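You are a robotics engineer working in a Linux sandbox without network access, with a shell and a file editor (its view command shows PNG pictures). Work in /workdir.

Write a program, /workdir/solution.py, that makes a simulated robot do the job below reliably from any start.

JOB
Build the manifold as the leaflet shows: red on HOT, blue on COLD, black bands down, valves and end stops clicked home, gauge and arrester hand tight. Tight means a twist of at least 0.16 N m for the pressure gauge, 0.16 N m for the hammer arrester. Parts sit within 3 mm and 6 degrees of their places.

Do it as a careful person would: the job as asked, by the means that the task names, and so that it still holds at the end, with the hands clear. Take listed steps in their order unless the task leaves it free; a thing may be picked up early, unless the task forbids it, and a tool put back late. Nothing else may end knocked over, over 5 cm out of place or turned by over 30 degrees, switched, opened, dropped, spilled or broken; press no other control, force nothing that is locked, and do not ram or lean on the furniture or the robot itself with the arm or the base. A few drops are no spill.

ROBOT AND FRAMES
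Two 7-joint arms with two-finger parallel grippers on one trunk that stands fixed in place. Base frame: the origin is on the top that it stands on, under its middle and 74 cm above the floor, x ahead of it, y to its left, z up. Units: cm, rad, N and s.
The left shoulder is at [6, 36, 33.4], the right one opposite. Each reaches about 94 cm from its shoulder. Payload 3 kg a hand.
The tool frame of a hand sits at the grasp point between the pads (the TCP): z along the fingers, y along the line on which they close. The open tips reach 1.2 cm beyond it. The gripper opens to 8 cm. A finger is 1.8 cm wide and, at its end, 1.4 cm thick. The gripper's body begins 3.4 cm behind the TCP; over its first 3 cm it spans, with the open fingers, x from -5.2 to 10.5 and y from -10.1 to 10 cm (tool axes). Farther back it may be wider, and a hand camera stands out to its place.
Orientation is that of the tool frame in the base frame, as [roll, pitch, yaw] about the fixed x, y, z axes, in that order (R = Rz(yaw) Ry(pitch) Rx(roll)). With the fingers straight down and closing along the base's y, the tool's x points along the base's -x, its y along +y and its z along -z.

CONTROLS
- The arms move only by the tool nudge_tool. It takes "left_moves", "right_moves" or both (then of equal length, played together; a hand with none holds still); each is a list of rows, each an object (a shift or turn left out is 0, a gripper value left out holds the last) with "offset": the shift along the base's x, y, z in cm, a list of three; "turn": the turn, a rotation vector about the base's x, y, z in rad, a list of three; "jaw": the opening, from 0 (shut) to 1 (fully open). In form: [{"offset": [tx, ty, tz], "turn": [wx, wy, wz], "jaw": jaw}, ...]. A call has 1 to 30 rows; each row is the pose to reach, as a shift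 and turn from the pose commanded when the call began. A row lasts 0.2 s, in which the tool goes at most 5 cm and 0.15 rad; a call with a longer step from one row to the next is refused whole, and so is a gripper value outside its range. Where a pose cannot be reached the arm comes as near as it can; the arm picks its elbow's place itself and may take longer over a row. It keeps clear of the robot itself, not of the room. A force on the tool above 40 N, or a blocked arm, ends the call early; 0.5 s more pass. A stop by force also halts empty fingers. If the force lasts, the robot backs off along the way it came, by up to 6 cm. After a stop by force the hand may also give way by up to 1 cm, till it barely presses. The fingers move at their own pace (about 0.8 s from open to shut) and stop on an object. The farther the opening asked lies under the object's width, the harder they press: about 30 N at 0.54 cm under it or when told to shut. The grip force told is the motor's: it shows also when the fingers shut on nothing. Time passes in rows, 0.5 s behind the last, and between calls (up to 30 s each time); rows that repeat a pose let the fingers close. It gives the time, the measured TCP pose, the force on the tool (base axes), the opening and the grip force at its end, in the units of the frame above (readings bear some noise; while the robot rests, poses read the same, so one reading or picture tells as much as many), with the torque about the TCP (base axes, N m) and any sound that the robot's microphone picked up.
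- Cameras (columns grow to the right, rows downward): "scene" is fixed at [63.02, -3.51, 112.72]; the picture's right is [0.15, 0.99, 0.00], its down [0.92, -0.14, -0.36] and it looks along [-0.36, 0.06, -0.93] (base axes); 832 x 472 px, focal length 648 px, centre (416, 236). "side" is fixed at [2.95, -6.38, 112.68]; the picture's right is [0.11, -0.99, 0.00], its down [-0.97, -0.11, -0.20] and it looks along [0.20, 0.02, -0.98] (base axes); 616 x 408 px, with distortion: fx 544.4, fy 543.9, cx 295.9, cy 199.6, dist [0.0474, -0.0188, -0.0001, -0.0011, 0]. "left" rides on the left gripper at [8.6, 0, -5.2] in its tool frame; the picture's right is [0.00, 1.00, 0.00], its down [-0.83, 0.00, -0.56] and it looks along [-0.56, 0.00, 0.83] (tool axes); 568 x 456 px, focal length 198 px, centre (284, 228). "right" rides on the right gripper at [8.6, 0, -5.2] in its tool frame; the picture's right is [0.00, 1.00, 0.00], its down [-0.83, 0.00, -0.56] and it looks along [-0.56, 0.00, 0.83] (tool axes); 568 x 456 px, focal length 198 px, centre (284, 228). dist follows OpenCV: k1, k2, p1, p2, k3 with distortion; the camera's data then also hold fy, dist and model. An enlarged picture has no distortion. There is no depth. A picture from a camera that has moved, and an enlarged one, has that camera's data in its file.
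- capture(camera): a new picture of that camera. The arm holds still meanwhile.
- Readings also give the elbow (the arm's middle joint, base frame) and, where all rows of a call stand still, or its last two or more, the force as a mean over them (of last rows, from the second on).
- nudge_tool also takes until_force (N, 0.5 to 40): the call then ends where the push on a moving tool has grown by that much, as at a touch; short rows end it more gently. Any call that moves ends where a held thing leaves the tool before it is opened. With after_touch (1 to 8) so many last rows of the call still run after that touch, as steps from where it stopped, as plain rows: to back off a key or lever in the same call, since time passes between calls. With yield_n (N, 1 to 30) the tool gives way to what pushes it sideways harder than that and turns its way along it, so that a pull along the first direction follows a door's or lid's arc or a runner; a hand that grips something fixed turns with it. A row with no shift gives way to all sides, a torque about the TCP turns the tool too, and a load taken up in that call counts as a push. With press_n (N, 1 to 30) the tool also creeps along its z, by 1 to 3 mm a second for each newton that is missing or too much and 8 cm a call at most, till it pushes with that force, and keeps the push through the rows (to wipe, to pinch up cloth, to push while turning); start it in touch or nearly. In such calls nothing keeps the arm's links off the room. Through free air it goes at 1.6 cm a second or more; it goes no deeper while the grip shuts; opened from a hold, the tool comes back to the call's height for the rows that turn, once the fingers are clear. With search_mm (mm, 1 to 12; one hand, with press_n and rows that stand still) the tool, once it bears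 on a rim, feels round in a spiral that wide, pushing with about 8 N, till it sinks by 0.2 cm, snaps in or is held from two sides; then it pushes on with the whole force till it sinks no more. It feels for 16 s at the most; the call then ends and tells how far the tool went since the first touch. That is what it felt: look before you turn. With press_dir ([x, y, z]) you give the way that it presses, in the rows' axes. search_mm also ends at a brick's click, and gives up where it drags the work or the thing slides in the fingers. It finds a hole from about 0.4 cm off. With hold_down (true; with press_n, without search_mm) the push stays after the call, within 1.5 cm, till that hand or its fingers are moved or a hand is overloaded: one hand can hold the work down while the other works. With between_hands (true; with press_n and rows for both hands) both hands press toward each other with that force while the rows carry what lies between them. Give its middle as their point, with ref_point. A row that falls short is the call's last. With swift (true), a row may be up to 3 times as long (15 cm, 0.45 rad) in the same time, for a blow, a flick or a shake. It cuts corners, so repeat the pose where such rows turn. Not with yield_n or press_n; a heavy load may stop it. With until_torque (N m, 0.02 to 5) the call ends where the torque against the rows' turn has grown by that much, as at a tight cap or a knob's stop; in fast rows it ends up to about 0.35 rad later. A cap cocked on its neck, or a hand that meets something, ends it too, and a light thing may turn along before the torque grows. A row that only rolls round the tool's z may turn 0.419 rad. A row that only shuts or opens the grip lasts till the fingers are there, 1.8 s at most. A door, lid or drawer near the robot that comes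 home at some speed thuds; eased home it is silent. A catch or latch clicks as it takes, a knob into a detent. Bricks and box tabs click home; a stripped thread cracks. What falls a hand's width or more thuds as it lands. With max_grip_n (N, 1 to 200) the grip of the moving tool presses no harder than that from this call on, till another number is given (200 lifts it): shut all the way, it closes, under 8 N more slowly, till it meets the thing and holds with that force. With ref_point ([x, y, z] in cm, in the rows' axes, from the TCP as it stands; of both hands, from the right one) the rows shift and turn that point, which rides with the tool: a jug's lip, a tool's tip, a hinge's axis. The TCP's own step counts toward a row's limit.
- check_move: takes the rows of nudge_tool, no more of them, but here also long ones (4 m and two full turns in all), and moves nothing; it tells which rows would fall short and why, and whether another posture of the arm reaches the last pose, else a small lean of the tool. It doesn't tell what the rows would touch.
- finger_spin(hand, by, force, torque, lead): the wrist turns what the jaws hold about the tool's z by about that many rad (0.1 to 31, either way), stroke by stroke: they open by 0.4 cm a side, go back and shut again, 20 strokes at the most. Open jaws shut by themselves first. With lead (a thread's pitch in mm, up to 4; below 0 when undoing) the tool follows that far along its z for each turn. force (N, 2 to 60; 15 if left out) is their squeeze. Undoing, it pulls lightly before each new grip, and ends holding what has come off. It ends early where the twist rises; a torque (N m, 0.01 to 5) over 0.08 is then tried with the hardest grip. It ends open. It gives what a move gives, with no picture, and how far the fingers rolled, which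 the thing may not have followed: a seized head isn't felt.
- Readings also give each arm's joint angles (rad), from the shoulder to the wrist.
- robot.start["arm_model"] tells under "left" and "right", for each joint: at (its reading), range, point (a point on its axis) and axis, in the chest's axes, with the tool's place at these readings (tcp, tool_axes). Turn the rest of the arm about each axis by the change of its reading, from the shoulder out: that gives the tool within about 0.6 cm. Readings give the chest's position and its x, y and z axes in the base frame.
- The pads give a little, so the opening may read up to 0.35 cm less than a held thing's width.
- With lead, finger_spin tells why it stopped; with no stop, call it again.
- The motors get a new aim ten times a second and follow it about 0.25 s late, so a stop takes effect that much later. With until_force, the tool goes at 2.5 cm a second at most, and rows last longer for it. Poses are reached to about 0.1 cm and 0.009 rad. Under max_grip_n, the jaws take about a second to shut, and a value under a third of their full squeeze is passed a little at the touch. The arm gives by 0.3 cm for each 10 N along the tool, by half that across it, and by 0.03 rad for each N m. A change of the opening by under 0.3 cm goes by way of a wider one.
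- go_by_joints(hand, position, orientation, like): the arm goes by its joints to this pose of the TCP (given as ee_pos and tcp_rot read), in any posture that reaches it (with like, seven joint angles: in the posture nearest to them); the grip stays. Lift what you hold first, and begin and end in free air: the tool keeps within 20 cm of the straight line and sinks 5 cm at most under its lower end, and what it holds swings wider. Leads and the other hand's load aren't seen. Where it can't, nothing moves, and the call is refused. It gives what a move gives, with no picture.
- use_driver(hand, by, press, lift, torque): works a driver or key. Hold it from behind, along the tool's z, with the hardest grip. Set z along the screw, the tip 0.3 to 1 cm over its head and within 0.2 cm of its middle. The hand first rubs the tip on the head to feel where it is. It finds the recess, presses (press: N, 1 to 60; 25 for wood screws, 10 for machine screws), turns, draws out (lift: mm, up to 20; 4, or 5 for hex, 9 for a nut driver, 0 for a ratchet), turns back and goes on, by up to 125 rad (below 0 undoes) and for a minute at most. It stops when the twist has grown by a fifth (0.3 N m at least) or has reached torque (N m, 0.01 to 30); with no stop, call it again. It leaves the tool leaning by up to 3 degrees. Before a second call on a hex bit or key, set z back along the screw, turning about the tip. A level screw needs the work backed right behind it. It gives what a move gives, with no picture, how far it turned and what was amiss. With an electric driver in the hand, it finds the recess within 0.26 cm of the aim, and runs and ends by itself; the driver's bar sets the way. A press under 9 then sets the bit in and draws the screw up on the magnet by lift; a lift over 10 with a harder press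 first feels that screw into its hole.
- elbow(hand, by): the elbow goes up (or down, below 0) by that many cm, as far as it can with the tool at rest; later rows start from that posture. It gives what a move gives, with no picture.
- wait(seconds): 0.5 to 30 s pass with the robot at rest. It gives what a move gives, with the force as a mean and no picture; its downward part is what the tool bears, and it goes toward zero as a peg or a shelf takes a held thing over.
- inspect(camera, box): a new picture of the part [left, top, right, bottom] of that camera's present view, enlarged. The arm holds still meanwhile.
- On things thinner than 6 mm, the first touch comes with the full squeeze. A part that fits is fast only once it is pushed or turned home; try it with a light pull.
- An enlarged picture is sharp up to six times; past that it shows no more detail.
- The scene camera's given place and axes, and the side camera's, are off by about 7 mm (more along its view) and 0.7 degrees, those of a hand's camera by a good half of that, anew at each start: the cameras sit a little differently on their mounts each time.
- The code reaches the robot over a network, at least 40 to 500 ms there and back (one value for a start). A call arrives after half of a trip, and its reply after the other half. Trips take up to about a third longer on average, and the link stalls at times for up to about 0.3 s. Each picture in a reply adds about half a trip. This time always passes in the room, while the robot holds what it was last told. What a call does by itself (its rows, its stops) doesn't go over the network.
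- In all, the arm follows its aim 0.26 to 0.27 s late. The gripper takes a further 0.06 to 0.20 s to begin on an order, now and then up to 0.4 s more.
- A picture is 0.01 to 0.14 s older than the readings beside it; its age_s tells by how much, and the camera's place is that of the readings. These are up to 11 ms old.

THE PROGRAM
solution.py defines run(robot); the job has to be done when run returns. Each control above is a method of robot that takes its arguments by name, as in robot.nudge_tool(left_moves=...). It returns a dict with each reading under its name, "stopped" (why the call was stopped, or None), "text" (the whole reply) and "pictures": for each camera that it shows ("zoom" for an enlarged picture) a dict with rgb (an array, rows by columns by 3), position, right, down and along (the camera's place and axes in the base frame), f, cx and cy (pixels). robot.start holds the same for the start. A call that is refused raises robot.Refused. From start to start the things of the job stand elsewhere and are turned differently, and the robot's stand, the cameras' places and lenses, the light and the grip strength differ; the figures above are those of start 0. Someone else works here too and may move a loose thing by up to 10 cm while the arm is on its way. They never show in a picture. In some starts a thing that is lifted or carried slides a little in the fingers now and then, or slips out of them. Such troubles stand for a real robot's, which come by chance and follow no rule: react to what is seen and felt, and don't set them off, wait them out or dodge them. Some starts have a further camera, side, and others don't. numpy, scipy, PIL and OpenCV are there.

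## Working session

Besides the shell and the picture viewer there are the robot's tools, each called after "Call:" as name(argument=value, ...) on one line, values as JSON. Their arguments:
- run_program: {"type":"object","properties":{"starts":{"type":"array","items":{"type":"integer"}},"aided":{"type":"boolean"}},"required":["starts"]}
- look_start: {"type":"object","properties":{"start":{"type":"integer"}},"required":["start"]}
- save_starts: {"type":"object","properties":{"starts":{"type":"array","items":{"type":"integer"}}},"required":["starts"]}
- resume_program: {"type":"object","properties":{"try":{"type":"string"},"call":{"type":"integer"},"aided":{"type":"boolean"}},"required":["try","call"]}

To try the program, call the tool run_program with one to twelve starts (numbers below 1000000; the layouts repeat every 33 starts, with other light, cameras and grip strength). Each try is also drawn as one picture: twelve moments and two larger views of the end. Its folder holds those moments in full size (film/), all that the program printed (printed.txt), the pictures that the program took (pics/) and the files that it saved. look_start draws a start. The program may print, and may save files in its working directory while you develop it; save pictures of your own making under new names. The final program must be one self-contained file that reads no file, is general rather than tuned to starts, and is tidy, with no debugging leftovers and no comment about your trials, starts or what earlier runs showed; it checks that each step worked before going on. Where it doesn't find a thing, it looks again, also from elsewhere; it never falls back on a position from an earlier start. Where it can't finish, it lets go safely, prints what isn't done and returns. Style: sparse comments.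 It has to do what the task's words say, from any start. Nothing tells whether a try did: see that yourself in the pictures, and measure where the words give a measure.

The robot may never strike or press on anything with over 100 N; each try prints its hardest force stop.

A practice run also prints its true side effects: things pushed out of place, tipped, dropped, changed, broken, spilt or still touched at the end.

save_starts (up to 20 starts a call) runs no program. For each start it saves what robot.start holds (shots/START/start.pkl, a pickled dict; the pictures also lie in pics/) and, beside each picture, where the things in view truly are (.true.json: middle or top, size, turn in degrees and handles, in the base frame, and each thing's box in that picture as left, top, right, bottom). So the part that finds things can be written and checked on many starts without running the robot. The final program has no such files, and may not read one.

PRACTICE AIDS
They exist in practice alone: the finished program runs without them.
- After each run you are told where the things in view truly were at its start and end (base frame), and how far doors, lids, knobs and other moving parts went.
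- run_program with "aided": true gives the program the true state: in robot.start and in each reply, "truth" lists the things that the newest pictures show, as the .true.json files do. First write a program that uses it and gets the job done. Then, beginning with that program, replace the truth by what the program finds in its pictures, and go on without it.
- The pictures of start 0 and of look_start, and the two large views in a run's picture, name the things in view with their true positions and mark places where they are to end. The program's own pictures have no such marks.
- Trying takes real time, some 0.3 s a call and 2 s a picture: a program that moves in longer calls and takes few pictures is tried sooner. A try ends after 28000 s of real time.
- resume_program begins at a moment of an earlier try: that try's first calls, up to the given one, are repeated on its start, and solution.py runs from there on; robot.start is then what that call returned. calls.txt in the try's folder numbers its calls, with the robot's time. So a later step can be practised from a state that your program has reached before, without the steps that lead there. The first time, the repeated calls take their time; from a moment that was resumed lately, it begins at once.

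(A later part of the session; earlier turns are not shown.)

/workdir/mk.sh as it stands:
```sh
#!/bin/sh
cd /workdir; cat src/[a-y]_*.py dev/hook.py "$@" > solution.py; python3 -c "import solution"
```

Call:
run_program(starts=[8,15,12,30], aided=true)

```text
start 8: the program ran to its end; ended at 444 s after 360 calls; force stops 0; side effects: none; picture: runs/040_start8/film.png
truly, at the start (base frame, cm): red riser pipe middle [50.0, -34.5, 4.8], turned -90.0 degrees; blue riser pipe middle [50.0, -27.5, 4.8], turned -90.0 degrees; blue riser pipe middle [50.0, -20.5, 4.8], turned -90.0 degrees; red riser pipe middle [42.5, -34.5, 4.8], turned -90.0 degrees; blue riser pipe middle [42.5, -27.5, 4.8], turned -90.0 degrees; red riser pipe middle [42.5, -20.5, 4.8], turned -90.0 degrees; red stop valve middle [28.5, 39.0, 3.9], turned -90.0 degrees; blue stop valve middle [28.5, 32.0, 3.9], turned -90.0 degrees; blue stop valve middle [28.5, 25.0, 3.9], turned -90.0 degrees; red stop valve middle [34.7, 39.9, 3.9], turned 117.0 degrees; blue stop valve middle [37.8, 32.8, 3.9], turned -32.0 degrees; red stop valve middle [36.0, 25.0, 3.9], turned -90.0 degrees; push-fit end stop middle [11.8, -15.8, 1.3], turned -87.0 degrees; push-fit end stop middle [29.6, -30.4, 2.2], turned -166.0 degrees; push-fit end stop middle [18.4, -30.7, 1.3], turned 109.0 degrees; push-fit end stop middle [34.0, -20.5, 2.2], turned -90.0 degrees
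truly, at the end (base frame, cm): red riser pipe middle [50.0, -34.5, 4.8], turned -90.0 degrees; blue riser pipe middle [50.0, -27.5, 4.8], turned -90.0 degrees; blue riser pipe middle [50.0, -20.5, 4.8], turned -90.0 degrees; red riser pipe middle [42.5, -34.5, 4.8], turned -90.0 degrees; blue riser pipe middle [42.5, -27.5, 4.8], turned -90.0 degrees; red riser pipe middle [42.5, -20.5, 4.8], turned -90.0 degrees; red stop valve middle [41.8, -8.6, 10.7], turned -88.0 degrees; blue stop valve middle [28.5, 32.0, 3.9], turned -90.0 degrees; blue stop valve middle [28.5, 25.0, 3.9], turned -90.0 degrees; red stop valve middle [41.8, -1.5, 10.7], turned -88.0 degrees; blue stop valve middle [37.8, 32.8, 3.9], turned -32.0 degrees; red stop valve middle [41.8, 5.5, 10.7], turned -88.0 degrees; push-fit end stop middle [11.8, -15.8, 1.3], turned -87.0 degrees; push-fit end stop middle [29.6, -30.4, 2.2], turned -166.0 degrees; push-fit end stop middle [18.4, -30.7, 1.3], turned 109.0 degrees; push-fit end stop middle [34.0, -20.5, 2.2], turned -90.0 degrees
The manifold is built.

start 15: the program ran to its end; ended at 512 s after 345 calls; force stops 0; side effects: none; picture: runs/040_start15/film.png
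truly, at the start (base frame, cm): red riser pipe middle [45.0, -34.5, 4.8], turned -90.0 degrees; blue riser pipe middle [45.0, -27.5, 4.8], turned -90.0 degrees; blue riser pipe middle [45.0, -20.5, 4.8], turned -90.0 degrees; red riser pipe middle [37.5, -34.5, 4.8], turned -90.0 degrees; blue riser pipe middle [37.5, -27.5, 4.8], turned -90.0 degrees; red riser pipe middle [37.5, -20.5, 4.8], turned -90.0 degrees; red stop valve middle [23.5, 39.0, 3.9], turned -90.0 degrees; blue stop valve middle [23.5, 32.0, 3.9], turned -90.0 degrees; blue stop valve middle [23.5, 25.0, 3.9], turned -90.0 degrees; red stop valve middle [33.1, 38.9, 3.9], turned -170.0 degrees; blue stop valve middle [31.0, 32.0, 3.9], turned -90.0 degrees; red stop valve middle [31.0, 25.0, 3.9], turned -90.0 degrees; push-fit end stop middle [21.9, -17.4, 2.2], turned -77.0 degrees; push-fit end stop middle [23.8, -28.4, 2.2], turned -75.0 degrees; push-fit end stop middle [24.5, -41.4, 2.2], turned 167.0 degrees; push-fit end stop middle [45.1, -16.9, 2.2], turned 95.0 degrees
truly, at the end (base frame, cm): red riser pipe middle [45.0, -34.5, 4.8], turned -90.0 degrees; blue riser pipe middle [45.0, -27.5, 4.8], turned -90.0 degrees; blue riser pipe middle [45.0, -20.5, 4.8], turned -90.0 degrees; red riser pipe middle [37.5, -34.5, 4.8], turned -90.0 degrees; blue riser pipe middle [37.5, -27.5, 4.8], turned -90.0 degrees; red riser pipe middle [37.5, -20.5, 4.8], turned -90.0 degrees; red stop valve middle [36.8, -8.5, 10.7], turned -88.0 degrees; blue stop valve middle [23.5, 32.0, 3.9], turned -90.0 degrees; blue stop valve middle [23.5, 25.0, 3.9], turned -90.0 degrees; red stop valve middle [36.8, -1.5, 10.8], turned -90.0 degrees; blue stop valve middle [31.0, 32.0, 3.9], turned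 -90.0 degrees; red stop valve middle [36.8, 5.5, 10.7], turned -88.0 degrees; push-fit end stop middle [21.9, -17.4, 2.2], turned -77.0 degrees; push-fit end stop middle [23.8, -28.4, 2.2], turned -75.0 degrees; push-fit end stop middle [24.5, -41.4, 2.2], turned 167.0 degrees; push-fit end stop middle [45.1, -16.9, 2.2], turned 95.0 degrees
The manifold is built.

start 12: the program ran to its end; ended at 469 s after 355 calls; force stops 0; side effects: none; picture: runs/040_start12/film.png
truly, at the start (base frame, cm): red riser pipe middle [50.0, -39.5, 4.8], turned -90.0 degrees; blue riser pipe middle [50.0, -32.5, 4.8], turned -90.0 degrees; blue riser pipe middle [50.0, -25.5, 4.8], turned -90.0 degrees; red riser pipe middle [42.5, -39.5, 4.8], turned -90.0 degrees; blue riser pipe middle [42.5, -32.5, 4.8], turned -90.0 degrees; red riser pipe middle [42.5, -25.5, 4.8], turned -90.0 degrees; red stop valve middle [25.3, 33.5, 3.9], turned 4.0 degrees; blue stop valve middle [28.3, 26.1, 3.9], turned 82.0 degrees; blue stop valve middle [28.5, 20.0, 3.9], turned -90.0 degrees; red stop valve middle [36.0, 34.0, 3.9], turned -90.0 degrees; blue stop valve middle [35.2, 25.9, 3.9], turned -51.0 degrees; red stop valve middle [37.9, 18.8, 3.9], turned 139.0 degrees; push-fit end stop middle [27.5, -25.5, 2.2], turned -90.0 degrees; push-fit end stop middle [27.5, -32.5, 2.2], turned -90.0 degrees; push-fit end stop middle [17.1, -43.0, 1.3], turned -72.0 degrees; push-fit end stop middle [35.1, -22.5, 2.2], turned 21.0 degrees
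truly, at the end (base frame, cm): red riser pipe middle [50.0, -39.5, 4.8], turned -90.0 degrees; blue riser pipe middle [50.0, -32.5, 4.8], turned -90.0 degrees; blue riser pipe middle [50.0, -25.5, 4.8], turned -90.0 degrees; red riser pipe middle [42.5, -39.5, 4.8], turned -90.0 degrees; blue riser pipe middle [42.5, -32.5, 4.8], turned -90.0 degrees; red riser pipe middle [42.5, -25.5, 4.8], turned -90.0 degrees; red stop valve middle [41.8, -13.5, 10.7], turned -89.0 degrees; blue stop valve middle [28.3, 26.1, 3.9], turned 82.0 degrees; blue stop valve middle [28.5, 20.0, 3.9], turned -90.0 degrees; red stop valve middle [41.8, -6.5, 10.7], turned -89.0 degrees; blue stop valve middle [35.2, 25.9, 3.9], turned -51.0 degrees; red stop valve middle [41.8, 0.5, 10.7], turned -89.0 degrees; push-fit end stop middle [27.5, -25.5, 2.2], turned -90.0 degrees; push-fit end stop middle [27.5, -32.5, 2.2], turned -90.0 degrees; push-fit end stop middle [17.1, -43.0, 1.3], turned -72.0 degrees; push-fit end stop middle [35.1, -22.5, 2.2], turned 21.0 degrees
The manifold is built.

start 30: the program ran to its end; ended at 613 s after 358 calls; force stops 0; side effects: none; picture: runs/040_start30/film.png
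truly, at the start (base frame, cm): red riser pipe middle [45.0, -34.5, 4.8], turned -90.0 degrees; blue riser pipe middle [45.0, -27.5, 4.8], turned -90.0 degrees; blue riser pipe middle [45.0, -20.5, 4.8], turned -90.0 degrees; red riser pipe middle [37.5, -34.5, 4.8], turned -90.0 degrees; blue riser pipe middle [37.5, -27.5, 4.8], turned -90.0 degrees; red riser pipe middle [37.5, -20.5, 4.8], turned -90.0 degrees; red stop valve middle [23.5, 39.0, 3.9], turned -90.0 degrees; blue stop valve middle [22.4, 34.1, 3.9], turned -78.0 degrees; blue stop valve middle [23.2, 21.7, 3.9], turned -114.0 degrees; red stop valve middle [31.0, 39.0, 3.9], turned -90.0 degrees; blue stop valve middle [31.0, 32.0, 3.9], turned -90.0 degrees; red stop valve middle [31.0, 25.0, 3.9], turned -90.0 degrees; push-fit end stop middle [19.6, -21.4, 2.2], turned 38.0 degrees; push-fit end stop middle [19.4, -26.7, 2.2], turned 127.0 degrees; push-fit end stop middle [23.8, -39.8, 2.2], turned -78.0 degrees; push-fit end stop middle [28.3, -18.1, 2.2], turned -141.0 degrees
truly, at the end (base frame, cm): red riser pipe middle [45.0, -34.5, 4.8], turned -90.0 degrees; blue riser pipe middle [45.0, -27.5, 4.8], turned -90.0 degrees; blue riser pipe middle [45.0, -20.5, 4.8], turned -90.0 degrees; red riser pipe middle [37.5, -34.5, 4.8], turned -90.0 degrees; blue riser pipe middle [37.5, -27.5, 4.8], turned -90.0 degrees; red riser pipe middle [37.5, -20.5, 4.8], turned -90.0 degrees; red stop valve middle [36.8, -8.5, 10.7], turned -89.0 degrees; blue stop valve middle [22.4, 34.1, 3.9], turned -78.0 degrees; blue stop valve middle [23.2, 21.7, 3.9], turned -114.0 degrees; red stop valve middle [36.8, -1.5, 10.7], turned -89.0 degrees; blue stop valve middle [31.0, 32.0, 3.9], turned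 -90.0 degrees; red stop valve middle [36.8, 5.5, 10.7], turned -89.0 degrees; push-fit end stop middle [19.6, -21.4, 2.2], turned 38.0 degrees; push-fit end stop middle [19.4, -26.7, 2.2], turned 127.0 degrees; push-fit end stop middle [23.8, -39.8, 2.2], turned -78.0 degrees; push-fit end stop middle [28.3, -18.1, 2.2], turned -141.0 degrees
The manifold is built.
```

```bash
cd /workdir; ./mk.sh
```

```text
(no output)
```

Call:
run_program(starts=[8,10,17,18,21,22,23,24,26,28,29,31], aided=true)

```text
start 8: the program ran to its end; ended at 1762 s after 1152 calls; force stops 0; side effects: none; picture: runs/041_start8/film.png
truly, at the start (base frame, cm): red riser pipe middle [50.0, -34.5, 4.8], turned -90.0 degrees; blue riser pipe middle [50.0, -27.5, 4.8], turned -90.0 degrees; blue riser pipe middle [50.0, -20.5, 4.8], turned -90.0 degrees; red riser pipe middle [42.5, -34.5, 4.8], turned -90.0 degrees; blue riser pipe middle [42.5, -27.5, 4.8], turned -90.0 degrees; red riser pipe middle [42.5, -20.5, 4.8], turned -90.0 degrees; red stop valve middle [28.5, 39.0, 3.9], turned -90.0 degrees; blue stop valve middle [28.5, 32.0, 3.9], turned -90.0 degrees; blue stop valve middle [28.5, 25.0, 3.9], turned -90.0 degrees; red stop valve middle [34.7, 39.9, 3.9], turned 117.0 degrees; blue stop valve middle [37.8, 32.8, 3.9], turned -32.0 degrees; red stop valve middle [36.0, 25.0, 3.9], turned -90.0 degrees; push-fit end stop middle [11.8, -15.8, 1.3], turned -87.0 degrees; push-fit end stop middle [29.6, -30.4, 2.2], turned -166.0 degrees; push-fit end stop middle [18.4, -30.7, 1.3], turned 109.0 degrees; push-fit end stop middle [34.0, -20.5, 2.2], turned -90.0 degrees
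truly, at the end (base frame, cm): red riser pipe middle [41.8, 6.4, 15.8], turned -42.0 degrees; blue riser pipe middle [32.4, -7.6, 15.8], turned -50.0 degrees; blue riser pipe middle [32.0, 6.3, 15.8], turned -61.0 degrees; red riser pipe middle [41.8, -0.5, 15.7], turned -45.0 degrees; blue riser pipe middle [32.3, -0.7, 15.7], turned -52.0 degrees; red riser pipe middle [41.9, -7.5, 15.8], turned -71.0 degrees; red stop valve middle [41.4, -7.5, 10.7], turned -87.0 degrees; blue stop valve middle [31.8, -7.6, 10.7], turned -90.0 degrees; blue stop valve middle [31.7, -0.6, 10.7], turned -90.0 degrees; red stop valve middle [41.3, -0.5, 10.7], turned -91.0 degrees; blue stop valve middle [31.6, 6.4, 10.7], turned -95.0 degrees; red stop valve middle [41.2, 6.5, 10.7], turned -88.0 degrees; push-fit end stop middle [32.3, -0.7, 19.1], turned -8.0 degrees; push-fit end stop middle [32.0, 6.3, 19.1], turned -118.0 degrees; push-fit end stop middle [32.4, -7.6, 19.1], turned 99.0 degrees; push-fit end stop middle [41.8, 6.3, 19.1], turned -67.0 degrees
The manifold is built.

start 10: the program ran to its end; ended at 1812 s after 1116 calls; force stops 0; side effects: none; picture: runs/041_start10/film.png
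truly, at the start (base frame, cm): red riser pipe middle [45.0, -34.5, 4.8], turned -90.0 degrees; blue riser pipe middle [45.0, -27.5, 4.8], turned -90.0 degrees; blue riser pipe middle [45.0, -20.5, 4.8], turned -90.0 degrees; red riser pipe middle [37.5, -34.5, 4.8], turned -90.0 degrees; blue riser pipe middle [37.5, -27.5, 4.8], turned -90.0 degrees; red riser pipe middle [37.5, -20.5, 4.8], turned -90.0 degrees; red stop valve middle [23.5, 39.0, 3.9], turned -90.0 degrees; blue stop valve middle [23.5, 32.0, 3.9], turned -90.0 degrees; blue stop valve middle [23.5, 25.0, 3.9], turned -90.0 degrees; red stop valve middle [33.7, 39.8, 3.9], turned 30.0 degrees; blue stop valve middle [31.0, 32.0, 3.9], turned -90.0 degrees; red stop valve middle [29.9, 24.1, 3.9], turned -87.0 degrees; push-fit end stop middle [11.8, -14.3, 1.3], turned 84.0 degrees; push-fit end stop middle [17.6, -23.5, 2.2], turned 120.0 degrees; push-fit end stop middle [22.5, -40.9, 2.2], turned 71.0 degrees; push-fit end stop middle [30.5, -17.7, 2.2], turned -173.0 degrees
truly, at the end (base frame, cm): red riser pipe middle [37.3, 5.5, 15.8], turned -37.0 degrees; blue riser pipe middle [27.6, -1.6, 15.8], turned -41.0 degrees; blue riser pipe middle [27.6, 5.5, 15.9], turned -47.0 degrees; red riser pipe middle [37.3, -8.5, 15.7], turned -51.0 degrees; blue riser pipe middle [27.7, -8.4, 15.8], turned -58.0 degrees; red riser pipe middle [37.3, -1.5, 15.8], turned -68.0 degrees; red stop valve middle [36.7, -8.5, 10.7], turned -91.0 degrees; blue stop valve middle [27.1, -8.5, 10.7], turned -89.0 degrees; blue stop valve middle [27.1, -1.5, 10.7], turned -89.0 degrees; red stop valve middle [36.7, -1.5, 10.7], turned -89.0 degrees; blue stop valve middle [27.1, 5.5, 10.8], turned -91.0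 degrees; red stop valve middle [36.7, 5.5, 10.7], turned -90.0 degrees; push-fit end stop middle [27.6, 5.5, 19.2], turned 113.0 degrees; push-fit end stop middle [27.6, -8.4, 19.1], turned 78.0 degrees; push-fit end stop middle [27.6, -1.6, 19.1], turned 104.0 degrees; push-fit end stop middle [37.3, -8.5, 19.1], turned -166.0 degrees
The manifold is built.

start 17: the program ran to its end; ended at 2138 s after 1297 calls; force stops 0; side effects: none; picture: runs/041_start17/film.png
truly, at the start (base frame, cm): red riser pipe middle [45.0, -34.5, 4.8], turned -90.0 degrees; blue riser pipe middle [45.0, -27.5, 4.8], turned -90.0 degrees; blue riser pipe middle [45.0, -20.5, 4.8], turned -90.0 degrees; red riser pipe middle [37.5, -34.5, 4.8], turned -90.0 degrees; blue riser pipe middle [37.5, -27.5, 4.8], turned -90.0 degrees; red riser pipe middle [37.5, -20.5, 4.8], turned -90.0 degrees; red stop valve middle [23.5, 39.0, 3.9], turned -90.0 degrees; blue stop valve middle [23.5, 32.0, 3.9], turned -90.0 degrees; blue stop valve middle [23.5, 25.0, 3.9], turned -90.0 degrees; red stop valve middle [34.8, 37.0, 3.9], turned -102.0 degrees; blue stop valve middle [31.0, 32.0, 3.9], turned -90.0 degrees; red stop valve middle [34.6, 23.8, 3.9], turned 44.0 degrees; push-fit end stop middle [22.6, -17.5, 2.2], turned -10.0 degrees; push-fit end stop middle [20.7, -28.1, 2.2], turned -101.0 degrees; push-fit end stop middle [12.4, -21.1, 1.3], turned 153.0 degrees; push-fit end stop middle [32.2, -17.8, 2.2], turned 148.0 degrees
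truly, at the end (base frame, cm): red riser pipe middle [36.7, -0.6, 15.8], turned -41.0 degrees; blue riser pipe middle [27.2, -0.4, 15.8], turned -41.0 degrees; blue riser pipe middle [27.3, 6.6, 15.9], turned -48.0 degrees; red riser pipe middle [36.6, -7.5, 15.8], turned -47.0 degrees; blue riser pipe middle [27.0, -7.3, 15.8], turned -53.0 degrees; red riser pipe middle [36.9, 6.4, 15.7], turned -63.0 degrees; red stop valve middle [36.2, -7.5, 10.7], turned -92.0 degrees; blue stop valve middle [26.7, -0.4, 10.7], turned -91.0 degrees; blue stop valve middle [26.6, -7.3, 10.7], turned -91.0 degrees; red stop valve middle [36.3, -0.5, 10.7], turned -93.0 degrees; blue stop valve middle [26.8, 6.6, 10.8], turned -91.0 degrees; red stop valve middle [36.4, 6.5, 10.7], turned -93.0 degrees; push-fit end stop middle [27.3, -0.4, 19.2], turned 12.0 degrees; push-fit end stop middle [27.3, 6.5, 19.2], turned -74.0 degrees; push-fit end stop middle [27.0, -7.3, 19.1], turned 155.0 degrees; push-fit end stop middle [36.6, -7.5, 19.1], turned 131.0 degrees
The manifold is built.

start 18: the program ran to its end; ended at 2578 s after 1623 calls; force stops 0; side effects: none; picture: runs/041_start18/film.png
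truly, at the start (base frame, cm): red riser pipe middle [45.0, -34.5, 4.8], turned -90.0 degrees; blue riser pipe middle [45.0, -27.5, 4.8], turned -90.0 degrees; blue riser pipe middle [45.0, -20.5, 4.8], turned -90.0 degrees; red riser pipe middle [37.5, -34.5, 4.8], turned -90.0 degrees; blue riser pipe middle [37.5, -27.5, 4.8], turned -90.0 degrees; red riser pipe middle [37.5, -20.5, 4.8], turned -90.0 degrees; red stop valve middle [23.5, 39.0, 3.9], turned -90.0 degrees; blue stop valve middle [23.5, 32.0, 3.9], turned -90.0 degrees; blue stop valve middle [23.5, 25.0, 3.9], turned -90.0 degrees; red stop valve middle [31.0, 39.0, 3.9], turned -90.0 degrees; blue stop valve middle [31.0, 32.0, 3.9], turned -90.0 degrees; red stop valve middle [31.0, 25.0, 3.9], turned -90.0 degrees; push-fit end stop middle [14.3, -21.6, 1.2], turned -87.0 degrees; push-fit end stop middle [22.5, -33.5, 2.2], turned 73.0 degrees; push-fit end stop middle [26.1, -41.2, 2.2], turned -40.0 degrees; push-fit end stop middle [49.6, -6.0, 2.2], turned -90.0 degrees
truly, at the end (base frame, cm): red riser pipe middle [36.8, 6.0, 15.8], turned -39.0 degrees; blue riser pipe middle [27.2, 5.7, 15.9], turned -40.0 degrees; blue riser pipe middle [27.4, -1.3, 15.8], turned -50.0 degrees; red riser pipe middle [37.2, -8.1, 15.7], turned -49.0 degrees; blue riser pipe middle [27.5, -8.3, 15.8], turned -56.0 degrees; red riser pipe middle [37.0, -1.0, 15.7], turned -71.0 degrees; red stop valve middle [36.7, -8.1, 10.7], turned -89.0 degrees; blue stop valve middle [27.3, -8.7, 10.7], turned -36.0 degrees; blue stop valve middle [26.9, -1.3, 10.7], turned -89.0 degrees; red stop valve middle [36.5, -1.1, 10.7], turned -89.0 degrees; blue stop valve middle [26.7, 5.7, 10.8], turned -88.0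 degrees; red stop valve middle [36.3, 5.9, 10.7], turned -88.0 degrees; push-fit end stop middle [27.4, -1.4, 19.1], turned -77.0 degrees; push-fit end stop middle [27.2, 5.7, 19.2], turned 110.0 degrees; push-fit end stop middle [37.1, -8.1, 19.1], turned -43.0 degrees; push-fit end stop middle [39.9, 1.1, 4.2], turned 137.0 degrees
valve 1 on HOT: the valve slipped out of the fingers
end stop 1 on HOT: the end stop slipped out of the fingers
end stop 3 on HOT: the end stop is not where it was
Stopped: no end stop is in sight and in reach
Not done: valve 3 on COLD, end stop 3 on COLD

start 21: the program ran to its end; ended at 2191 s after 1467 calls; force stops 0; side effects: none; picture: runs/041_start21/film.png
truly, at the start (base frame, cm): red riser pipe middle [50.0, -39.5, 4.8], turned -90.0 degrees; blue riser pipe middle [50.0, -32.5, 4.8], turned -90.0 degrees; blue riser pipe middle [50.0, -25.5, 4.8], turned -90.0 degrees; red riser pipe middle [42.5, -39.5, 4.8], turned -90.0 degrees; blue riser pipe middle [42.5, -32.5, 4.8], turned -90.0 degrees; red riser pipe middle [42.5, -25.5, 4.8], turned -90.0 degrees; red stop valve middle [28.5, 34.0, 3.9], turned -90.0 degrees; blue stop valve middle [28.5, 27.0, 3.9], turned -90.0 degrees; blue stop valve middle [29.2, 16.9, 3.9], turned -23.0 degrees; blue stop valve middle [36.0, 27.0, 3.9], turned -90.0 degrees; red stop valve middle [36.0, 20.0, 3.9], turned -90.0 degrees; push-fit end stop middle [25.8, -21.9, 2.2], turned 142.0 degrees; push-fit end stop middle [23.4, -29.8, 2.2], turned 176.0 degrees; push-fit end stop middle [17.2, -37.2, 1.3], turned 36.0 degrees; push-fit end stop middle [31.3, -21.9, 2.2], turned 102.0 degrees; push-fit end stop middle [35.8, -31.1, 2.2], turned -126.0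 degrees
truly, at the end (base frame, cm): red riser pipe middle [42.2, -6.4, 15.9], turned -47.0 degrees; blue riser pipe middle [32.6, -6.5, 15.8], turned -46.0 degrees; blue riser pipe middle [32.6, -13.4, 15.8], turned -67.0 degrees; red riser pipe middle [42.3, -13.3, 15.8], turned -52.0 degrees; blue riser pipe middle [32.5, 0.5, 15.8], turned -40.0 degrees; red riser pipe middle [42.1, 0.6, 15.7], turned -61.0 degrees; red stop valve middle [41.7, -13.3, 10.7], turned -93.0 degrees; blue stop valve middle [32.1, -13.4, 10.7], turned -89.0 degrees; blue stop valve middle [32.1, -6.4, 10.7], turned -93.0 degrees; red stop valve middle [41.7, -6.4, 10.8], turned -91.0 degrees; blue stop valve middle [32.0, 0.5, 10.7], turned -88.0 degrees; red stop valve middle [41.6, 0.6, 10.7], turned -90.0 degrees; push-fit end stop middle [32.5, 0.5, 19.2], turned -135.0 degrees; push-fit end stop middle [42.3, -13.3, 19.1], turned 155.0 degrees; push-fit end stop middle [17.2, -37.2, 1.3], turned 36.0 degrees; push-fit end stop middle [32.6, -6.5, 19.1], turned -60.0 degrees
valve 3 on HOT: the valve slipped out of the fingers
end stop 3 on COLD: the end stop is not where it was
Stopped: no end stop is in sight and in reach
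Not done: end stop 3 on COLD

start 22: the program ran to its end; ended at 1765 s after 1126 calls; force stops 0; side effects: none; picture: runs/041_start22/film.png
truly, at the start (base frame, cm): red riser pipe middle [45.0, -34.5, 4.8], turned -90.0 degrees; blue riser pipe middle [45.0, -27.5, 4.8], turned -90.0 degrees; blue riser pipe middle [45.0, -20.5, 4.8], turned -90.0 degrees; red riser pipe middle [37.5, -34.5, 4.8], turned -90.0 degrees; blue riser pipe middle [37.5, -27.5, 4.8], turned -90.0 degrees; red riser pipe middle [37.5, -20.5, 4.8], turned -90.0 degrees; red stop valve middle [23.5, 39.0, 3.9], turned -90.0 degrees; blue stop valve middle [25.3, 33.7, 3.9], turned -86.0 degrees; blue stop valve middle [24.9, 24.4, 3.9], turned -58.0 degrees; red stop valve middle [36.7, 38.1, 3.9], turned 40.0 degrees; blue stop valve middle [31.0, 32.0, 3.9], turned -90.0 degrees; red stop valve middle [31.0, 25.0, 3.9], turned -90.0 degrees; push-fit end stop middle [13.5, -17.0, 1.1], turned -86.0 degrees; push-fit end stop middle [17.2, -28.1, 2.2], turned -151.0 degrees; push-fit end stop middle [24.4, -39.5, 2.2], turned -41.0 degrees; push-fit end stop middle [48.9, -13.2, 2.2], turned -39.0 degrees
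truly, at the end (base frame, cm): red riser pipe middle [37.2, 5.5, 15.7], turned -41.0 degrees; blue riser pipe middle [27.7, 5.5, 15.8], turned -36.0 degrees; blue riser pipe middle [27.6, -1.5, 15.8], turned -54.0 degrees; red riser pipe middle [37.4, -8.4, 15.8], turned -47.0 degrees; blue riser pipe middle [27.7, -8.5, 15.9], turned -52.0 degrees; red riser pipe middle [37.2, -1.5, 15.7], turned -67.0 degrees; red stop valve middle [36.8, -8.4, 10.7], turned -91.0 degrees; blue stop valve middle [27.1, -1.4, 10.7], turned -92.0 degrees; blue stop valve middle [27.2, -8.5, 10.8], turned -91.0 degrees; red stop valve middle [36.7, 5.6, 10.7], turned -93.0 degrees; blue stop valve middle [27.1, 5.6, 10.7], turned -91.0 degrees; red stop valve middle [36.7, -1.4, 10.7], turned -90.0 degrees; push-fit end stop middle [27.7, -8.6, 19.2], turned -60.0 degrees; push-fit end stop middle [27.7, 5.5, 19.2], turned -77.0 degrees; push-fit end stop middle [37.4, -8.4, 19.1], turned 103.0 degrees; push-fit end stop middle [27.6, -1.5, 19.2], turned 81.0 degrees
The manifold is built.

start 23: the program ran to its end; ended at 2129 s after 1298 calls; force stops 0; side effects: none; picture: runs/041_start23/film.png
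truly, at the start (base frame, cm): red riser pipe middle [50.0, -39.5, 4.8], turned -90.0 degrees; blue riser pipe middle [50.0, -32.5, 4.8], turned -90.0 degrees; blue riser pipe middle [50.0, -25.5, 4.8], turned -90.0 degrees; red riser pipe middle [42.5, -39.5, 4.8], turned -90.0 degrees; blue riser pipe middle [42.5, -32.5, 4.8], turned -90.0 degrees; red riser pipe middle [42.5, -25.5, 4.8], turned -90.0 degrees; red stop valve middle [27.6, 34.5, 3.9], turned 107.0 degrees; blue stop valve middle [26.2, 24.7, 3.9], turned 33.0 degrees; blue stop valve middle [28.2, 17.9, 3.9], turned 121.0 degrees; red stop valve middle [37.3, 36.0, 3.9], turned -154.0 degrees; blue stop valve middle [39.3, 27.9, 3.9], turned -82.0 degrees; red stop valve middle [36.0, 20.0, 3.9], turned -90.0 degrees; push-fit end stop middle [14.9, -22.6, 1.3], turned 100.0 degrees; push-fit end stop middle [29.3, -33.1, 2.2], turned 105.0 degrees; push-fit end stop middle [16.8, -35.8, 1.3], turned -54.0 degrees; push-fit end stop middle [36.0, -26.7, 2.2], turned -69.0 degrees
truly, at the end (base frame, cm): red riser pipe middle [42.3, -6.2, 15.8], turned -47.0 degrees; blue riser pipe middle [32.8, -13.3, 15.9], turned -54.0 degrees; blue riser pipe middle [32.7, -6.3, 15.9], turned -57.0 degrees; red riser pipe middle [42.2, 0.8, 15.7], turned -43.0 degrees; blue riser pipe middle [32.6, 0.7, 15.7], turned -40.0 degrees; red riser pipe middle [42.3, -13.2, 15.7], turned -72.0 degrees; red stop valve middle [41.8, -13.2, 10.7], turned -91.0 degrees; blue stop valve middle [32.2, -13.3, 10.8], turned -90.0 degrees; blue stop valve middle [32.1, -6.3, 10.8], turned -90.0 degrees; red stop valve middle [41.7, -6.2, 10.7], turned -88.0 degrees; blue stop valve middle [32.0, 0.7, 10.7], turned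 -89.0 degrees; red stop valve middle [41.6, 0.8, 10.7], turned -87.0 degrees; push-fit end stop middle [32.5, 0.6, 19.1], turned 114.0 degrees; push-fit end stop middle [42.3, -13.2, 19.1], turned 128.0 degrees; push-fit end stop middle [16.8, -35.8, 1.3], turned -54.0 degrees; push-fit end stop middle [42.3, -6.2, 19.1], turned 66.0 degrees
Stopped: no end stop is in sight and in reach
Not done: end stop 3 on COLD

start 24: the program ran to its end; ended at 2424 s after 1411 calls; force stops 0; side effects: none; picture: runs/041_start24/film.png
truly, at the start (base frame, cm): red riser pipe middle [45.0, -34.5, 4.8], turned -90.0 degrees; blue riser pipe middle [45.0, -27.5, 4.8], turned -90.0 degrees; blue riser pipe middle [45.0, -20.5, 4.8], turned -90.0 degrees; red riser pipe middle [37.5, -34.5, 4.8], turned -90.0 degrees; blue riser pipe middle [37.5, -27.5, 4.8], turned -90.0 degrees; red riser pipe middle [37.5, -20.5, 4.8], turned -90.0 degrees; red stop valve middle [23.5, 39.0, 3.9], turned -90.0 degrees; blue stop valve middle [23.5, 32.0, 3.9], turned -90.0 degrees; blue stop valve middle [23.5, 25.0, 3.9], turned -90.0 degrees; red stop valve middle [31.0, 39.0, 3.9], turned -90.0 degrees; blue stop valve middle [31.0, 32.0, 3.9], turned -90.0 degrees; red stop valve middle [31.7, 26.6, 3.9], turned 107.0 degrees; push-fit end stop middle [21.2, -22.3, 2.2], turned 83.0 degrees; push-fit end stop middle [14.2, -22.9, 1.2], turned -91.0 degrees; push-fit end stop middle [25.5, -39.6, 2.2], turned 24.0 degrees; push-fit end stop middle [30.7, -21.4, 2.2], turned -141.0 degrees
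truly, at the end (base frame, cm): red riser pipe middle [37.2, -1.4, 15.7], turned -41.0 degrees; blue riser pipe middle [27.6, -1.5, 15.7], turned -40.0 degrees; blue riser pipe middle [27.6, 5.6, 15.7], turned -47.0 degrees; red riser pipe middle [37.3, -8.4, 15.8], turned -46.0 degrees; blue riser pipe middle [27.7, -8.4, 15.7], turned -57.0 degrees; red riser pipe middle [37.2, 5.7, 15.9], turned -62.0 degrees; red stop valve middle [36.7, -8.4, 10.7], turned -89.0 degrees; blue stop valve middle [27.1, -8.4, 10.7], turned -88.0 degrees; blue stop valve middle [27.1, -1.4, 10.7], turned -89.0 degrees; red stop valve middle [36.6, 5.6, 10.8], turned -89.0 degrees; blue stop valve middle [27.0, 5.6, 10.7], turned -90.0 degrees; red stop valve middle [36.7, -1.4, 10.7], turned -90.0 degrees; push-fit end stop middle [27.6, 5.6, 19.1], turned 93.0 degrees; push-fit end stop middle [27.7, -8.4, 19.1], turned 155.0 degrees; push-fit end stop middle [27.5, -1.5, 19.1], turned -176.0 degrees; push-fit end stop middle [37.2, -1.4, 19.1], turned -127.0 degrees
end stop 1 on COLD: the end stop slipped out of the fingers
end stop 1 on COLD: the end stop is not where it was
end stop 2 on COLD: the end stop slipped out of the fingers
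end stop 3 on COLD: the end stop is not where it was
The manifold is built.

start 26: the program ran to its end; ended at 2120 s after 1380 calls; force stops 1, the hardest at 40 N; side effects: none; picture: runs/041_start26/film.png
truly, at the start (base frame, cm): red riser pipe middle [50.0, -34.5, 4.8], turned -90.0 degrees; blue riser pipe middle [50.0, -27.5, 4.8], turned -90.0 degrees; blue riser pipe middle [50.0, -20.5, 4.8], turned -90.0 degrees; red riser pipe middle [42.5, -34.5, 4.8], turned -90.0 degrees; blue riser pipe middle [42.5, -27.5, 4.8], turned -90.0 degrees; red riser pipe middle [42.5, -20.5, 4.8], turned -90.0 degrees; red stop valve middle [28.5, 39.0, 3.9], turned -90.0 degrees; blue stop valve middle [33.9, 40.4, 3.9], turned 150.0 degrees; blue stop valve middle [28.5, 25.0, 3.9], turned -90.0 degrees; red stop valve middle [41.6, 36.3, 3.9], turned -58.0 degrees; blue stop valve middle [36.0, 32.0, 3.9], turned -90.0 degrees; red stop valve middle [39.6, 24.5, 3.9], turned 139.0 degrees; push-fit end stop middle [19.2, -18.9, 1.3], turned -1.0 degrees; push-fit end stop middle [25.2, -27.9, 2.2], turned 5.0 degrees; push-fit end stop middle [22.6, -34.4, 2.2], turned -21.0 degrees; push-fit end stop middle [37.1, -18.4, 2.2], turned -92.0 degrees
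truly, at the end (base frame, cm): red riser pipe middle [42.0, 5.8, 15.8], turned -40.0 degrees; blue riser pipe middle [50.0, -27.5, 4.8], turned -90.0 degrees; blue riser pipe middle [50.0, -20.5, 4.8], turned -90.0 degrees; red riser pipe middle [42.0, -1.2, 15.8], turned -46.0 degrees; blue riser pipe middle [42.5, -27.5, 4.8], turned -90.0 degrees; red riser pipe middle [15.5, 0.1, 0.6], turned 30.0 degrees; red stop valve middle [41.9, -8.6, 10.7], turned -32.0 degrees; blue stop valve middle [32.1, -8.4, 10.7], turned -88.0 degrees; blue stop valve middle [31.9, -1.4, 10.7], turned -89.0 degrees; red stop valve middle [41.4, 5.8, 10.7], turned -91.0 degrees; blue stop valve middle [31.8, 5.6, 10.7], turned -89.0 degrees; red stop valve middle [41.5, -1.2, 10.7], turned -89.0 degrees; push-fit end stop middle [19.2, -18.9, 1.3], turned -1.0 degrees; push-fit end stop middle [25.2, -27.9, 2.2], turned 5.0 degrees; push-fit end stop middle [22.6, -34.4, 2.2], turned -21.0 degrees; push-fit end stop middle [37.1, -18.4, 2.2], turned -92.0 degrees
valve 1 on HOT: the valve slipped out of the fingers
riser 1 on HOT: the riser is not where it was
Stopped: too much went wrong with the riser 3 on HOT
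Not done: valve 3 on HOT, riser 3 on HOT, riser 1 on COLD, riser 2 on COLD, riser 3 on COLD, end stop 1 on HOT, end stop 2 on HOT, end stop 3 on HOT, end stop 1 on COLD, end stop 2 on COLD, end stop 3

start 28: the program ran to its end; ended at 2147 s after 1194 calls; force stops 14, the hardest at 47 N; side effects: none; picture: runs/041_start28/film.png
truly, at the start (base frame, cm): red riser pipe middle [50.0, -34.5, 4.8], turned -90.0 degrees; blue riser pipe middle [50.0, -27.5, 4.8], turned -90.0 degrees; blue riser pipe middle [50.0, -20.5, 4.8], turned -90.0 degrees; red riser pipe middle [42.5, -34.5, 4.8], turned -90.0 degrees; blue riser pipe middle [42.5, -27.5, 4.8], turned -90.0 degrees; red riser pipe middle [42.5, -20.5, 4.8], turned -90.0 degrees; red stop valve middle [28.5, 39.0, 3.9], turned -90.0 degrees; blue stop valve middle [28.5, 32.0, 3.9], turned -90.0 degrees; blue stop valve middle [28.5, 25.0, 3.9], turned -90.0 degrees; red stop valve middle [38.4, 39.8, 3.9], turned 50.0 degrees; blue stop valve middle [36.0, 32.0, 3.9], turned -90.0 degrees; red stop valve middle [36.0, 25.0, 3.9], turned -90.0 degrees; push-fit end stop middle [27.5, -20.5, 2.2], turned -90.0 degrees; push-fit end stop middle [25.0, -28.6, 2.2], turned -2.0 degrees; push-fit end stop middle [18.7, -32.6, 1.1], turned 91.0 degrees; push-fit end stop middle [31.8, -18.2, 2.2], turned 72.0 degrees
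truly, at the end (base frame, cm): red riser pipe middle [42.4, -8.8, 15.8], turned -60.0 degrees; blue riser pipe middle [32.6, -1.6, 15.7], turned -37.0 degrees; blue riser pipe middle [32.5, 5.4, 15.7], turned -52.0 degrees; red riser pipe middle [42.2, 5.4, 15.7], turned -41.0 degrees; blue riser pipe middle [32.6, -8.6, 15.8], turned -60.0 degrees; red riser pipe middle [42.2, -1.6, 15.8], turned -74.0 degrees; red stop valve middle [41.7, -8.5, 10.7], turned -90.0 degrees; blue stop valve middle [32.1, -8.6, 10.7], turned -90.0 degrees; blue stop valve middle [32.1, -1.6, 10.7], turned -90.0 degrees; red stop valve middle [41.7, -1.5, 10.7], turned -91.0 degrees; blue stop valve middle [32.1, 5.5, 10.7], turned -94.0 degrees; red stop valve middle [41.7, 5.5, 10.7], turned -88.0 degrees; push-fit end stop middle [42.5, -9.1, 19.1], turned -60.0 degrees; push-fit end stop middle [32.5, 5.4, 19.1], turned 41.0 degrees; push-fit end stop middle [38.2, -20.9, 2.1], turned -121.0 degrees; push-fit end stop middle [32.6, -1.6, 19.1], turned 120.0 degrees
 no
end stop 3 on COLD: the right arm was stopped on its way: stopped in row 4 (right hand): the force on the tool passed its limit at 40 N (the readings are from after the stop); the commanded pose is no
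end stop 3 on COLD: the right arm was stopped on its way: stopped in row 4 (right hand): the force on the tool passed its limit at 40 N (the readings are from after the stop); the commanded pose is no
end stop 3 on COLD: the right arm was stopped on its way: stopped in row 5 (right hand): the force on the tool passed its limit at 40 N (the readings are from after the stop); the commanded pose is no
end stop 3 on COLD: the right arm was stopped on its way: stopped in row 5 (right hand): the force on the tool passed its limit at 44 N (the readings are from after the stop); the commanded pose is no
end stop 3 on COLD: the right arm was stopped on its way: stopped in row 5 (right hand): the force on the tool passed its limit at 40 N (the readings are from after the stop); the commanded pose is no
end stop 3 on COLD: the right arm was stopped on its way: stopped in row 4 (right hand): the force on the tool passed its limit at 40 N (the readings are from after the stop); the commanded pose is no
end stop 3 on COLD: the right arm was stopped on its way: stopped in row 4 (right hand): the force on the tool passed its limit at 40 N (the readings are from after the stop); the commanded pose is no
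end stop 3 on COLD: the right arm was stopped on its way: stopped in row 5 (right hand): the force on the tool passed its limit at 47 N (the readings are from after the stop); the commanded pose is no
end stop 3 on COLD: the right arm was stopped on its way: stopped in row 5 (right hand): the force on the tool passed its limit at 44 N (the readings are from after the stop); the commanded pose is no
end stop 3 on COLD: the right arm was stopped on its way: stopped in row 4 (right hand): the force on the tool passed its limit at 40 N (the readings are from after the stop); the commanded pose is no
end stop 3 on COLD: the right arm was stopped on its way: stopped in row 5 (right hand): the force on the tool passed its limit at 42 N (the readings are from after the stop); the commanded pose is no
Stopped: too much went wrong with the end stop 3 on COLD
the right arm was stopped on its way: stopped in row 4 (right hand): the force on the tool passed its limit at 40 N (the readings are from after the stop); the commanded pose is now the measured one
Not done: end stop 3 on COLD

start 29: the program ran to its end; ended at 1856 s after 1131 calls; force stops 0; side effects: none; picture: runs/041_start29/film.png
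truly, at the start (base frame, cm): red riser pipe middle [45.0, -34.5, 4.8], turned -90.0 degrees; blue riser pipe middle [45.0, -27.5, 4.8], turned -90.0 degrees; blue riser pipe middle [45.0, -20.5, 4.8], turned -90.0 degrees; red riser pipe middle [37.5, -34.5, 4.8], turned -90.0 degrees; blue riser pipe middle [37.5, -27.5, 4.8], turned -90.0 degrees; red riser pipe middle [37.5, -20.5, 4.8], turned -90.0 degrees; red stop valve middle [23.5, 39.0, 3.9], turned -90.0 degrees; blue stop valve middle [23.5, 32.0, 3.9], turned -90.0 degrees; blue stop valve middle [23.5, 25.0, 3.9], turned -90.0 degrees; red stop valve middle [32.7, 40.0, 3.9], turned 162.0 degrees; blue stop valve middle [30.3, 32.0, 3.9], turned -19.0 degrees; red stop valve middle [31.0, 25.0, 3.9], turned -90.0 degrees; push-fit end stop middle [21.4, -19.5, 2.2], turned -33.0 degrees; push-fit end stop middle [19.9, -28.0, 2.2], turned -35.0 degrees; push-fit end stop middle [19.4, -38.6, 2.2], turned 112.0 degrees; push-fit end stop middle [33.5, -20.1, 2.2], turned 92.0 degrees
truly, at the end (base frame, cm): red riser pipe middle [37.2, -1.4, 15.9], turned -45.0 degrees; blue riser pipe middle [27.6, -1.5, 15.7], turned -41.0 degrees; blue riser pipe middle [27.5, 5.5, 15.8], turned -47.0 degrees; red riser pipe middle [37.2, -8.5, 15.8], turned -46.0 degrees; blue riser pipe middle [27.7, -8.5, 15.9], turned -57.0 degrees; red riser pipe middle [37.2, 5.5, 15.7], turned -62.0 degrees; red stop valve middle [36.7, -8.4, 10.7], turned -89.0 degrees; blue stop valve middle [27.1, -8.5, 10.8], turned -91.0 degrees; blue stop valve middle [27.1, -1.4, 10.7], turned -91.0 degrees; red stop valve middle [36.7, -1.4, 10.8], turned -90.0 degrees; blue stop valve middle [27.0, 5.5, 10.7], turned -87.0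 degrees; red stop valve middle [36.6, 5.6, 10.7], turned -92.0 degrees; push-fit end stop middle [27.6, -1.5, 19.1], turned 56.0 degrees; push-fit end stop middle [37.1, -8.5, 19.1], turned -67.0 degrees; push-fit end stop middle [27.5, 5.5, 19.1], turned -145.0 degrees; push-fit end stop middle [27.8, -8.6, 19.2], turned 174.0 degrees
valve 3 on HOT: the valve slipped out of the fingers
The manifold is built.

start 31: the program ran to its end; ended at 1799 s after 1200 calls; force stops 0; side effects: none; picture: runs/041_start31/film.png
truly, at the start (base frame, cm): red riser pipe middle [45.0, -34.5, 4.8], turned -90.0 degrees; blue riser pipe middle [45.0, -27.5, 4.8], turned -90.0 degrees; blue riser pipe middle [45.0, -20.5, 4.8], turned -90.0 degrees; red riser pipe middle [37.5, -34.5, 4.8], turned -90.0 degrees; blue riser pipe middle [37.5, -27.5, 4.8], turned -90.0 degrees; red riser pipe middle [37.5, -20.5, 4.8], turned -90.0 degrees; red stop valve middle [22.1, 38.3, 3.9], turned -118.0 degrees; blue stop valve middle [23.5, 32.0, 3.9], turned -90.0 degrees; blue stop valve middle [23.5, 25.0, 3.9], turned -90.0 degrees; red stop valve middle [31.0, 39.0, 3.9], turned -90.0 degrees; blue stop valve middle [31.0, 32.0, 3.9], turned -90.0 degrees; red stop valve middle [31.0, 25.0, 3.9], turned -90.0 degrees; push-fit end stop middle [19.0, -22.2, 2.2], turned -9.0 degrees; push-fit end stop middle [9.8, -17.0, 1.3], turned 122.0 degrees; push-fit end stop middle [17.7, -40.4, 2.2], turned -119.0 degrees; push-fit end stop middle [32.7, -18.0, 2.2], turned 179.0 degrees
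truly, at the end (base frame, cm): red riser pipe middle [37.1, 5.6, 15.9], turned -36.0 degrees; blue riser pipe middle [60.6, -31.9, 0.6], turned -45.0 degrees; blue riser pipe middle [27.5, 5.6, 15.8], turned -47.0 degrees; red riser pipe middle [37.2, -8.3, 15.8], turned -49.0 degrees; blue riser pipe middle [27.5, -1.3, 15.8], turned -51.0 degrees; red riser pipe middle [37.3, -1.4, 15.8], turned -69.0 degrees; red stop valve middle [36.7, -8.3, 10.7], turned -90.0 degrees; blue stop valve middle [27.2, -8.4, 10.7], turned -89.0 degrees; blue stop valve middle [27.1, -1.4, 10.7], turned -90.0 degrees; red stop valve middle [36.7, -1.3, 10.7], turned -92.0 degrees; blue stop valve middle [27.0, 5.6, 10.7], turned -91.0 degrees; red stop valve middle [36.6, 5.7, 10.8], turned -93.0 degrees; push-fit end stop middle [19.0, -22.2, 2.2], turned -9.0 degrees; push-fit end stop middle [9.8, -17.0, 1.3], turned 122.0 degrees; push-fit end stop middle [17.7, -40.4, 2.2], turned -119.0 degrees; push-fit end stop middle [32.7, -18.0, 2.2], turned 179.0 degrees
riser 2 on COLD: the fingers missed the riser
Stopped: too much went wrong with the riser 3 on COLD
Not done: riser 3 on COLD, end stop 1 on HOT, end stop 2 on HOT, end stop 3 on HOT, end stop 1 on COLD, end stop 2 on COLD, end stop 3 on COLD
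```

```bash
cd /workdir; cp -r src src_041; grep -v "joints\|unwind\|  ->" runs/041_start26/log.txt | cut -c1-230 | sed -n '/riser 1 on HOT/,$p' | head -70
```

```text
[792 1310]   insert riser 1 on HOT False 0.07,-0.15,2.81
[792 1310] set_down
[797 1317]   hold v109 True d 0.04,-0.02,-0.01 0.07,0.38,-0.00 m0.53 y2.09 l-0.02
[800 1322]   touch 15.37,-1.95,-0.55 F -0.73,-0.32,0.42
[802 1325]   put rris(15.50,-1.99,0.00 m0.47) y2.10 l-0.03
[814 1337] inspect v112 valve 1 on HOT True d 0.10,-0.02,0.03 r 0.31,-0.91,-1.93 m0.82 | T 0.01,-0.03,0.03 y-91 t0
[816 1340] GRASP right rris(15.50,-1.99,0.00 m0.47) y2.18 l0.00 cost 0.5 open 2.5
[821 1345]   confirm v113 -0.39,0.25,-0.00 m0.46
[825 1352] PRINT riser 1 on HOT: the riser is not where it was
[840 1367] search 15.50,-1.99,2.00 14 views 115 3 [0, 0, 0, 6, 6] rris(17.02,-4.79,0.61 ax -0.51,0.86,0.01 m1.00) missing []
[846 1377] GRASP right rris(50.00,-34.49,0.90 m0.86) y0.79 l0.00 cost 0.5 open 2.5
[857 1392]   held rris(-0.01,-0.00,5.85 ax -0.00,-0.00,-1.00 m0.98) w 1.13
[864 1399]   hold v120 True d 0.01,-0.01,0.01 0.01,0.35,-0.00 m0.94 y1.65 l-0.01
[885 1426]   press_home True -0.39,-0.84,11.01 0.14,-0.05,0.03
[885 1426]   insert riser 1 on HOT True 0.14,-0.05,0.03
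[888 1429] GRASP right rris(42.51,-34.50,0.90 m0.91) y0.79 l0.00 cost 0.0 open 2.5
[899 1445]   held rris(-0.03,-0.00,5.87 ax 0.00,0.00,-1.00 m0.99) w 1.2
[906 1452]   hold v123 True d 0.03,0.02,0.00 -0.07,0.35,0.00 m0.94 y1.56 l0.00
[914 1464]   touch 41.97,-1.20,13.42 F -0.37,-0.85,0.28
[928 1481]   press_home True -0.72,-2.25,11.68 -0.05,-0.09,-0.02
[928 1481]   insert riser 2 on HOT True -0.05,-0.09,-0.02
[931 1484] GRASP right rris(17.02,-4.79,0.61 ax -0.51,0.86,0.01 m1.00) y2.11 l0.00 cost 20.6 open 2.5
[941 1501]   held rris(1.88,-0.00,0.59 ax -1.00,0.00,-0.00 m1.00) w 1.16
[942 1503]   insert riser 3 on HOT None -25.26,3.46,-8.26
[942 1503] set_down
[946 1506]   hold v126 True d -0.00,0.00,0.01 -0.00,0.32,-0.01 m1.00 y2.11 l-0.01
[954 1517]   touch 17.02,-4.85,0.63 F 0.39,-0.27,-0.02
[956 1520]   put rris(17.02,-4.79,0.61 ax -0.51,0.86,0.01 m1.00) y2.11 l-0.01
[961 1530] GRASP right rris(17.02,-4.79,0.61 ax -0.51,0.86,0.01 m1.00) y2.11 l0.00 cost 20.6 open 2.5
[972 1546]   held rris(1.84,0.00,0.74 ax -1.00,0.00,0.00 m1.00) w 1.16
[973 1547]   insert riser 3 on HOT None -25.20,3.39,-8.30
[973 1547] set_down
[979 1552]   hold v129 True d -0.01,0.00,-0.06 -0.00,0.48,-0.04 m1.00 y2.09 l-0.00
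[984 1559]   touch 17.46,-3.43,0.66 F -0.04,0.03,1.88
[987 1563]   put rris(17.45,-3.37,0.63 ax -0.50,0.87,0.00 m1.00) y2.09 l-0.01
[992 1573] GRASP right rris(17.45,-3.37,0.63 ax -0.50,0.87,0.00 m1.00) y2.09 l0.00 cost 20.6 open 2.5
[1004 1591]   held rris(1.91,-0.00,0.69 ax -1.00,-0.00,0.01 m1.00) w 1.15
[1005 1592]   insert riser 3 on HOT None -24.81,4.87,-8.28
[1005 1592] set_down
[1010 1596]   hold v132 True d -0.01,0.00,-0.10 0.00,0.32,0.01 m1.00 y2.09 l-0.01
[1018 1607]   touch 17.48,-3.34,0.63 F -0.22,-0.08,0.75
[1020 1610]   put rris(17.45,-3.37,0.63 ax -0.50,0.87,0.00 m1.00) y2.09 l-0.01
[1025 1620] GRASP right rris(17.45,-3.37,0.63 ax -0.50,0.87,0.00 m1.00) y2.09 l0.00 cost 20.6 open 2.5
[1037 1638]   held rris(1.88,-0.00,0.64 ax -1.00,-0.00,0.01 m1.00) w 1.16
[1038 1639]   insert riser 3 on HOT None -24.90,4.83,-8.21
[1038 1639] set_down
[1043 1643]   hold v135 True d 0.00,0.00,0.01 0.00,0.02,0.00 m1.00 y2.09 l0.00
[1048 1650]   touch 17.31,-3.44,0.71 F -0.19,-0.56,-0.40
[1050 1653]   put rris(17.45,-3.37,0.63 ax -0.50,0.87,-0.00 m1.00) y2.09 l0.00
[1056 1665] GRASP right rris(17.45,-3.37,0.63 ax -0.50,0.87,-0.00 m1.00) y2.09 l0.00 cost 20.6 open 2.5
[1068 1683]   held rris(1.94,0.00,0.70 ax -1.00,0.00,0.00 m1.00) w 1.15
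[1069 1684]   insert riser 3 on HOT None -24.69,4.75,-8.32
[1069 1684] set_down
[1074 1688]   hold v138 True d -0.00,0.00,-0.05 -0.00,0.38,-0.01 m1.00 y2.09 l-0.00
[1082 1698]   touch 17.45,-3.39,0.62 F 0.41,-0.32,1.38
[1085 1703]   put rris(17.45,-3.37,0.63 ax -0.50,0.87,0.00 m1.00) y2.10 l-0.01
[1086 1703] GRASP right rris(17.45,-3.37,0.63 ax -0.50,0.87,0.00 m1.00) y2.09 l0.00 cost 20.6 open 2.5
[1095 1719]   held rris(1.91,-0.00,0.69 ax -1.00,0.00,0.01 m1.00) w 1.16
[1096 1721]   insert riser 3 on HOT None -24.76,4.84,-8.21
[1096 1721] set_down
[1101 1724]   hold v141 True d -0.00,0.00,-0.05 0.00,0.32,0.00 m1.00 y2.09 l-0.01
[1109 1735]   touch 17.45,-3.46,0.64 F 0.38,0.31,0.18
[1111 1738]   put rris(17.45,-3.37,0.63 ax -0.50,0.87,-0.00 m1.00) y2.09 l-0.02
[1112 1738] GRASP right rris(17.45,-3.37,0.63 ax -0.50,0.87,-0.00 m1.00) y2.09 l0.00 cost 20.6 open 2.5
[1126 1758]   held rris(1.89,-0.00,0.74 ax -1.00,-0.00,0.01 m1.00) w 1.15
[1127 1760]   insert riser 3 on HOT None -24.96,4.73,-8.27
[1127 1760] set_down
[1132 1763]   hold v144 True d -0.01,0.00,-0.09 0.00,0.36,0.02 m1.00 y2.09 l-0.01
[1139 1773]   touch 17.47,-3.36,0.62 F -0.17,-0.82,0.89
[1142 1777]   put rris(17.45,-3.37,0.63 ax -0.50,0.87,0.00 m1.00) y2.10 l-0.02
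```

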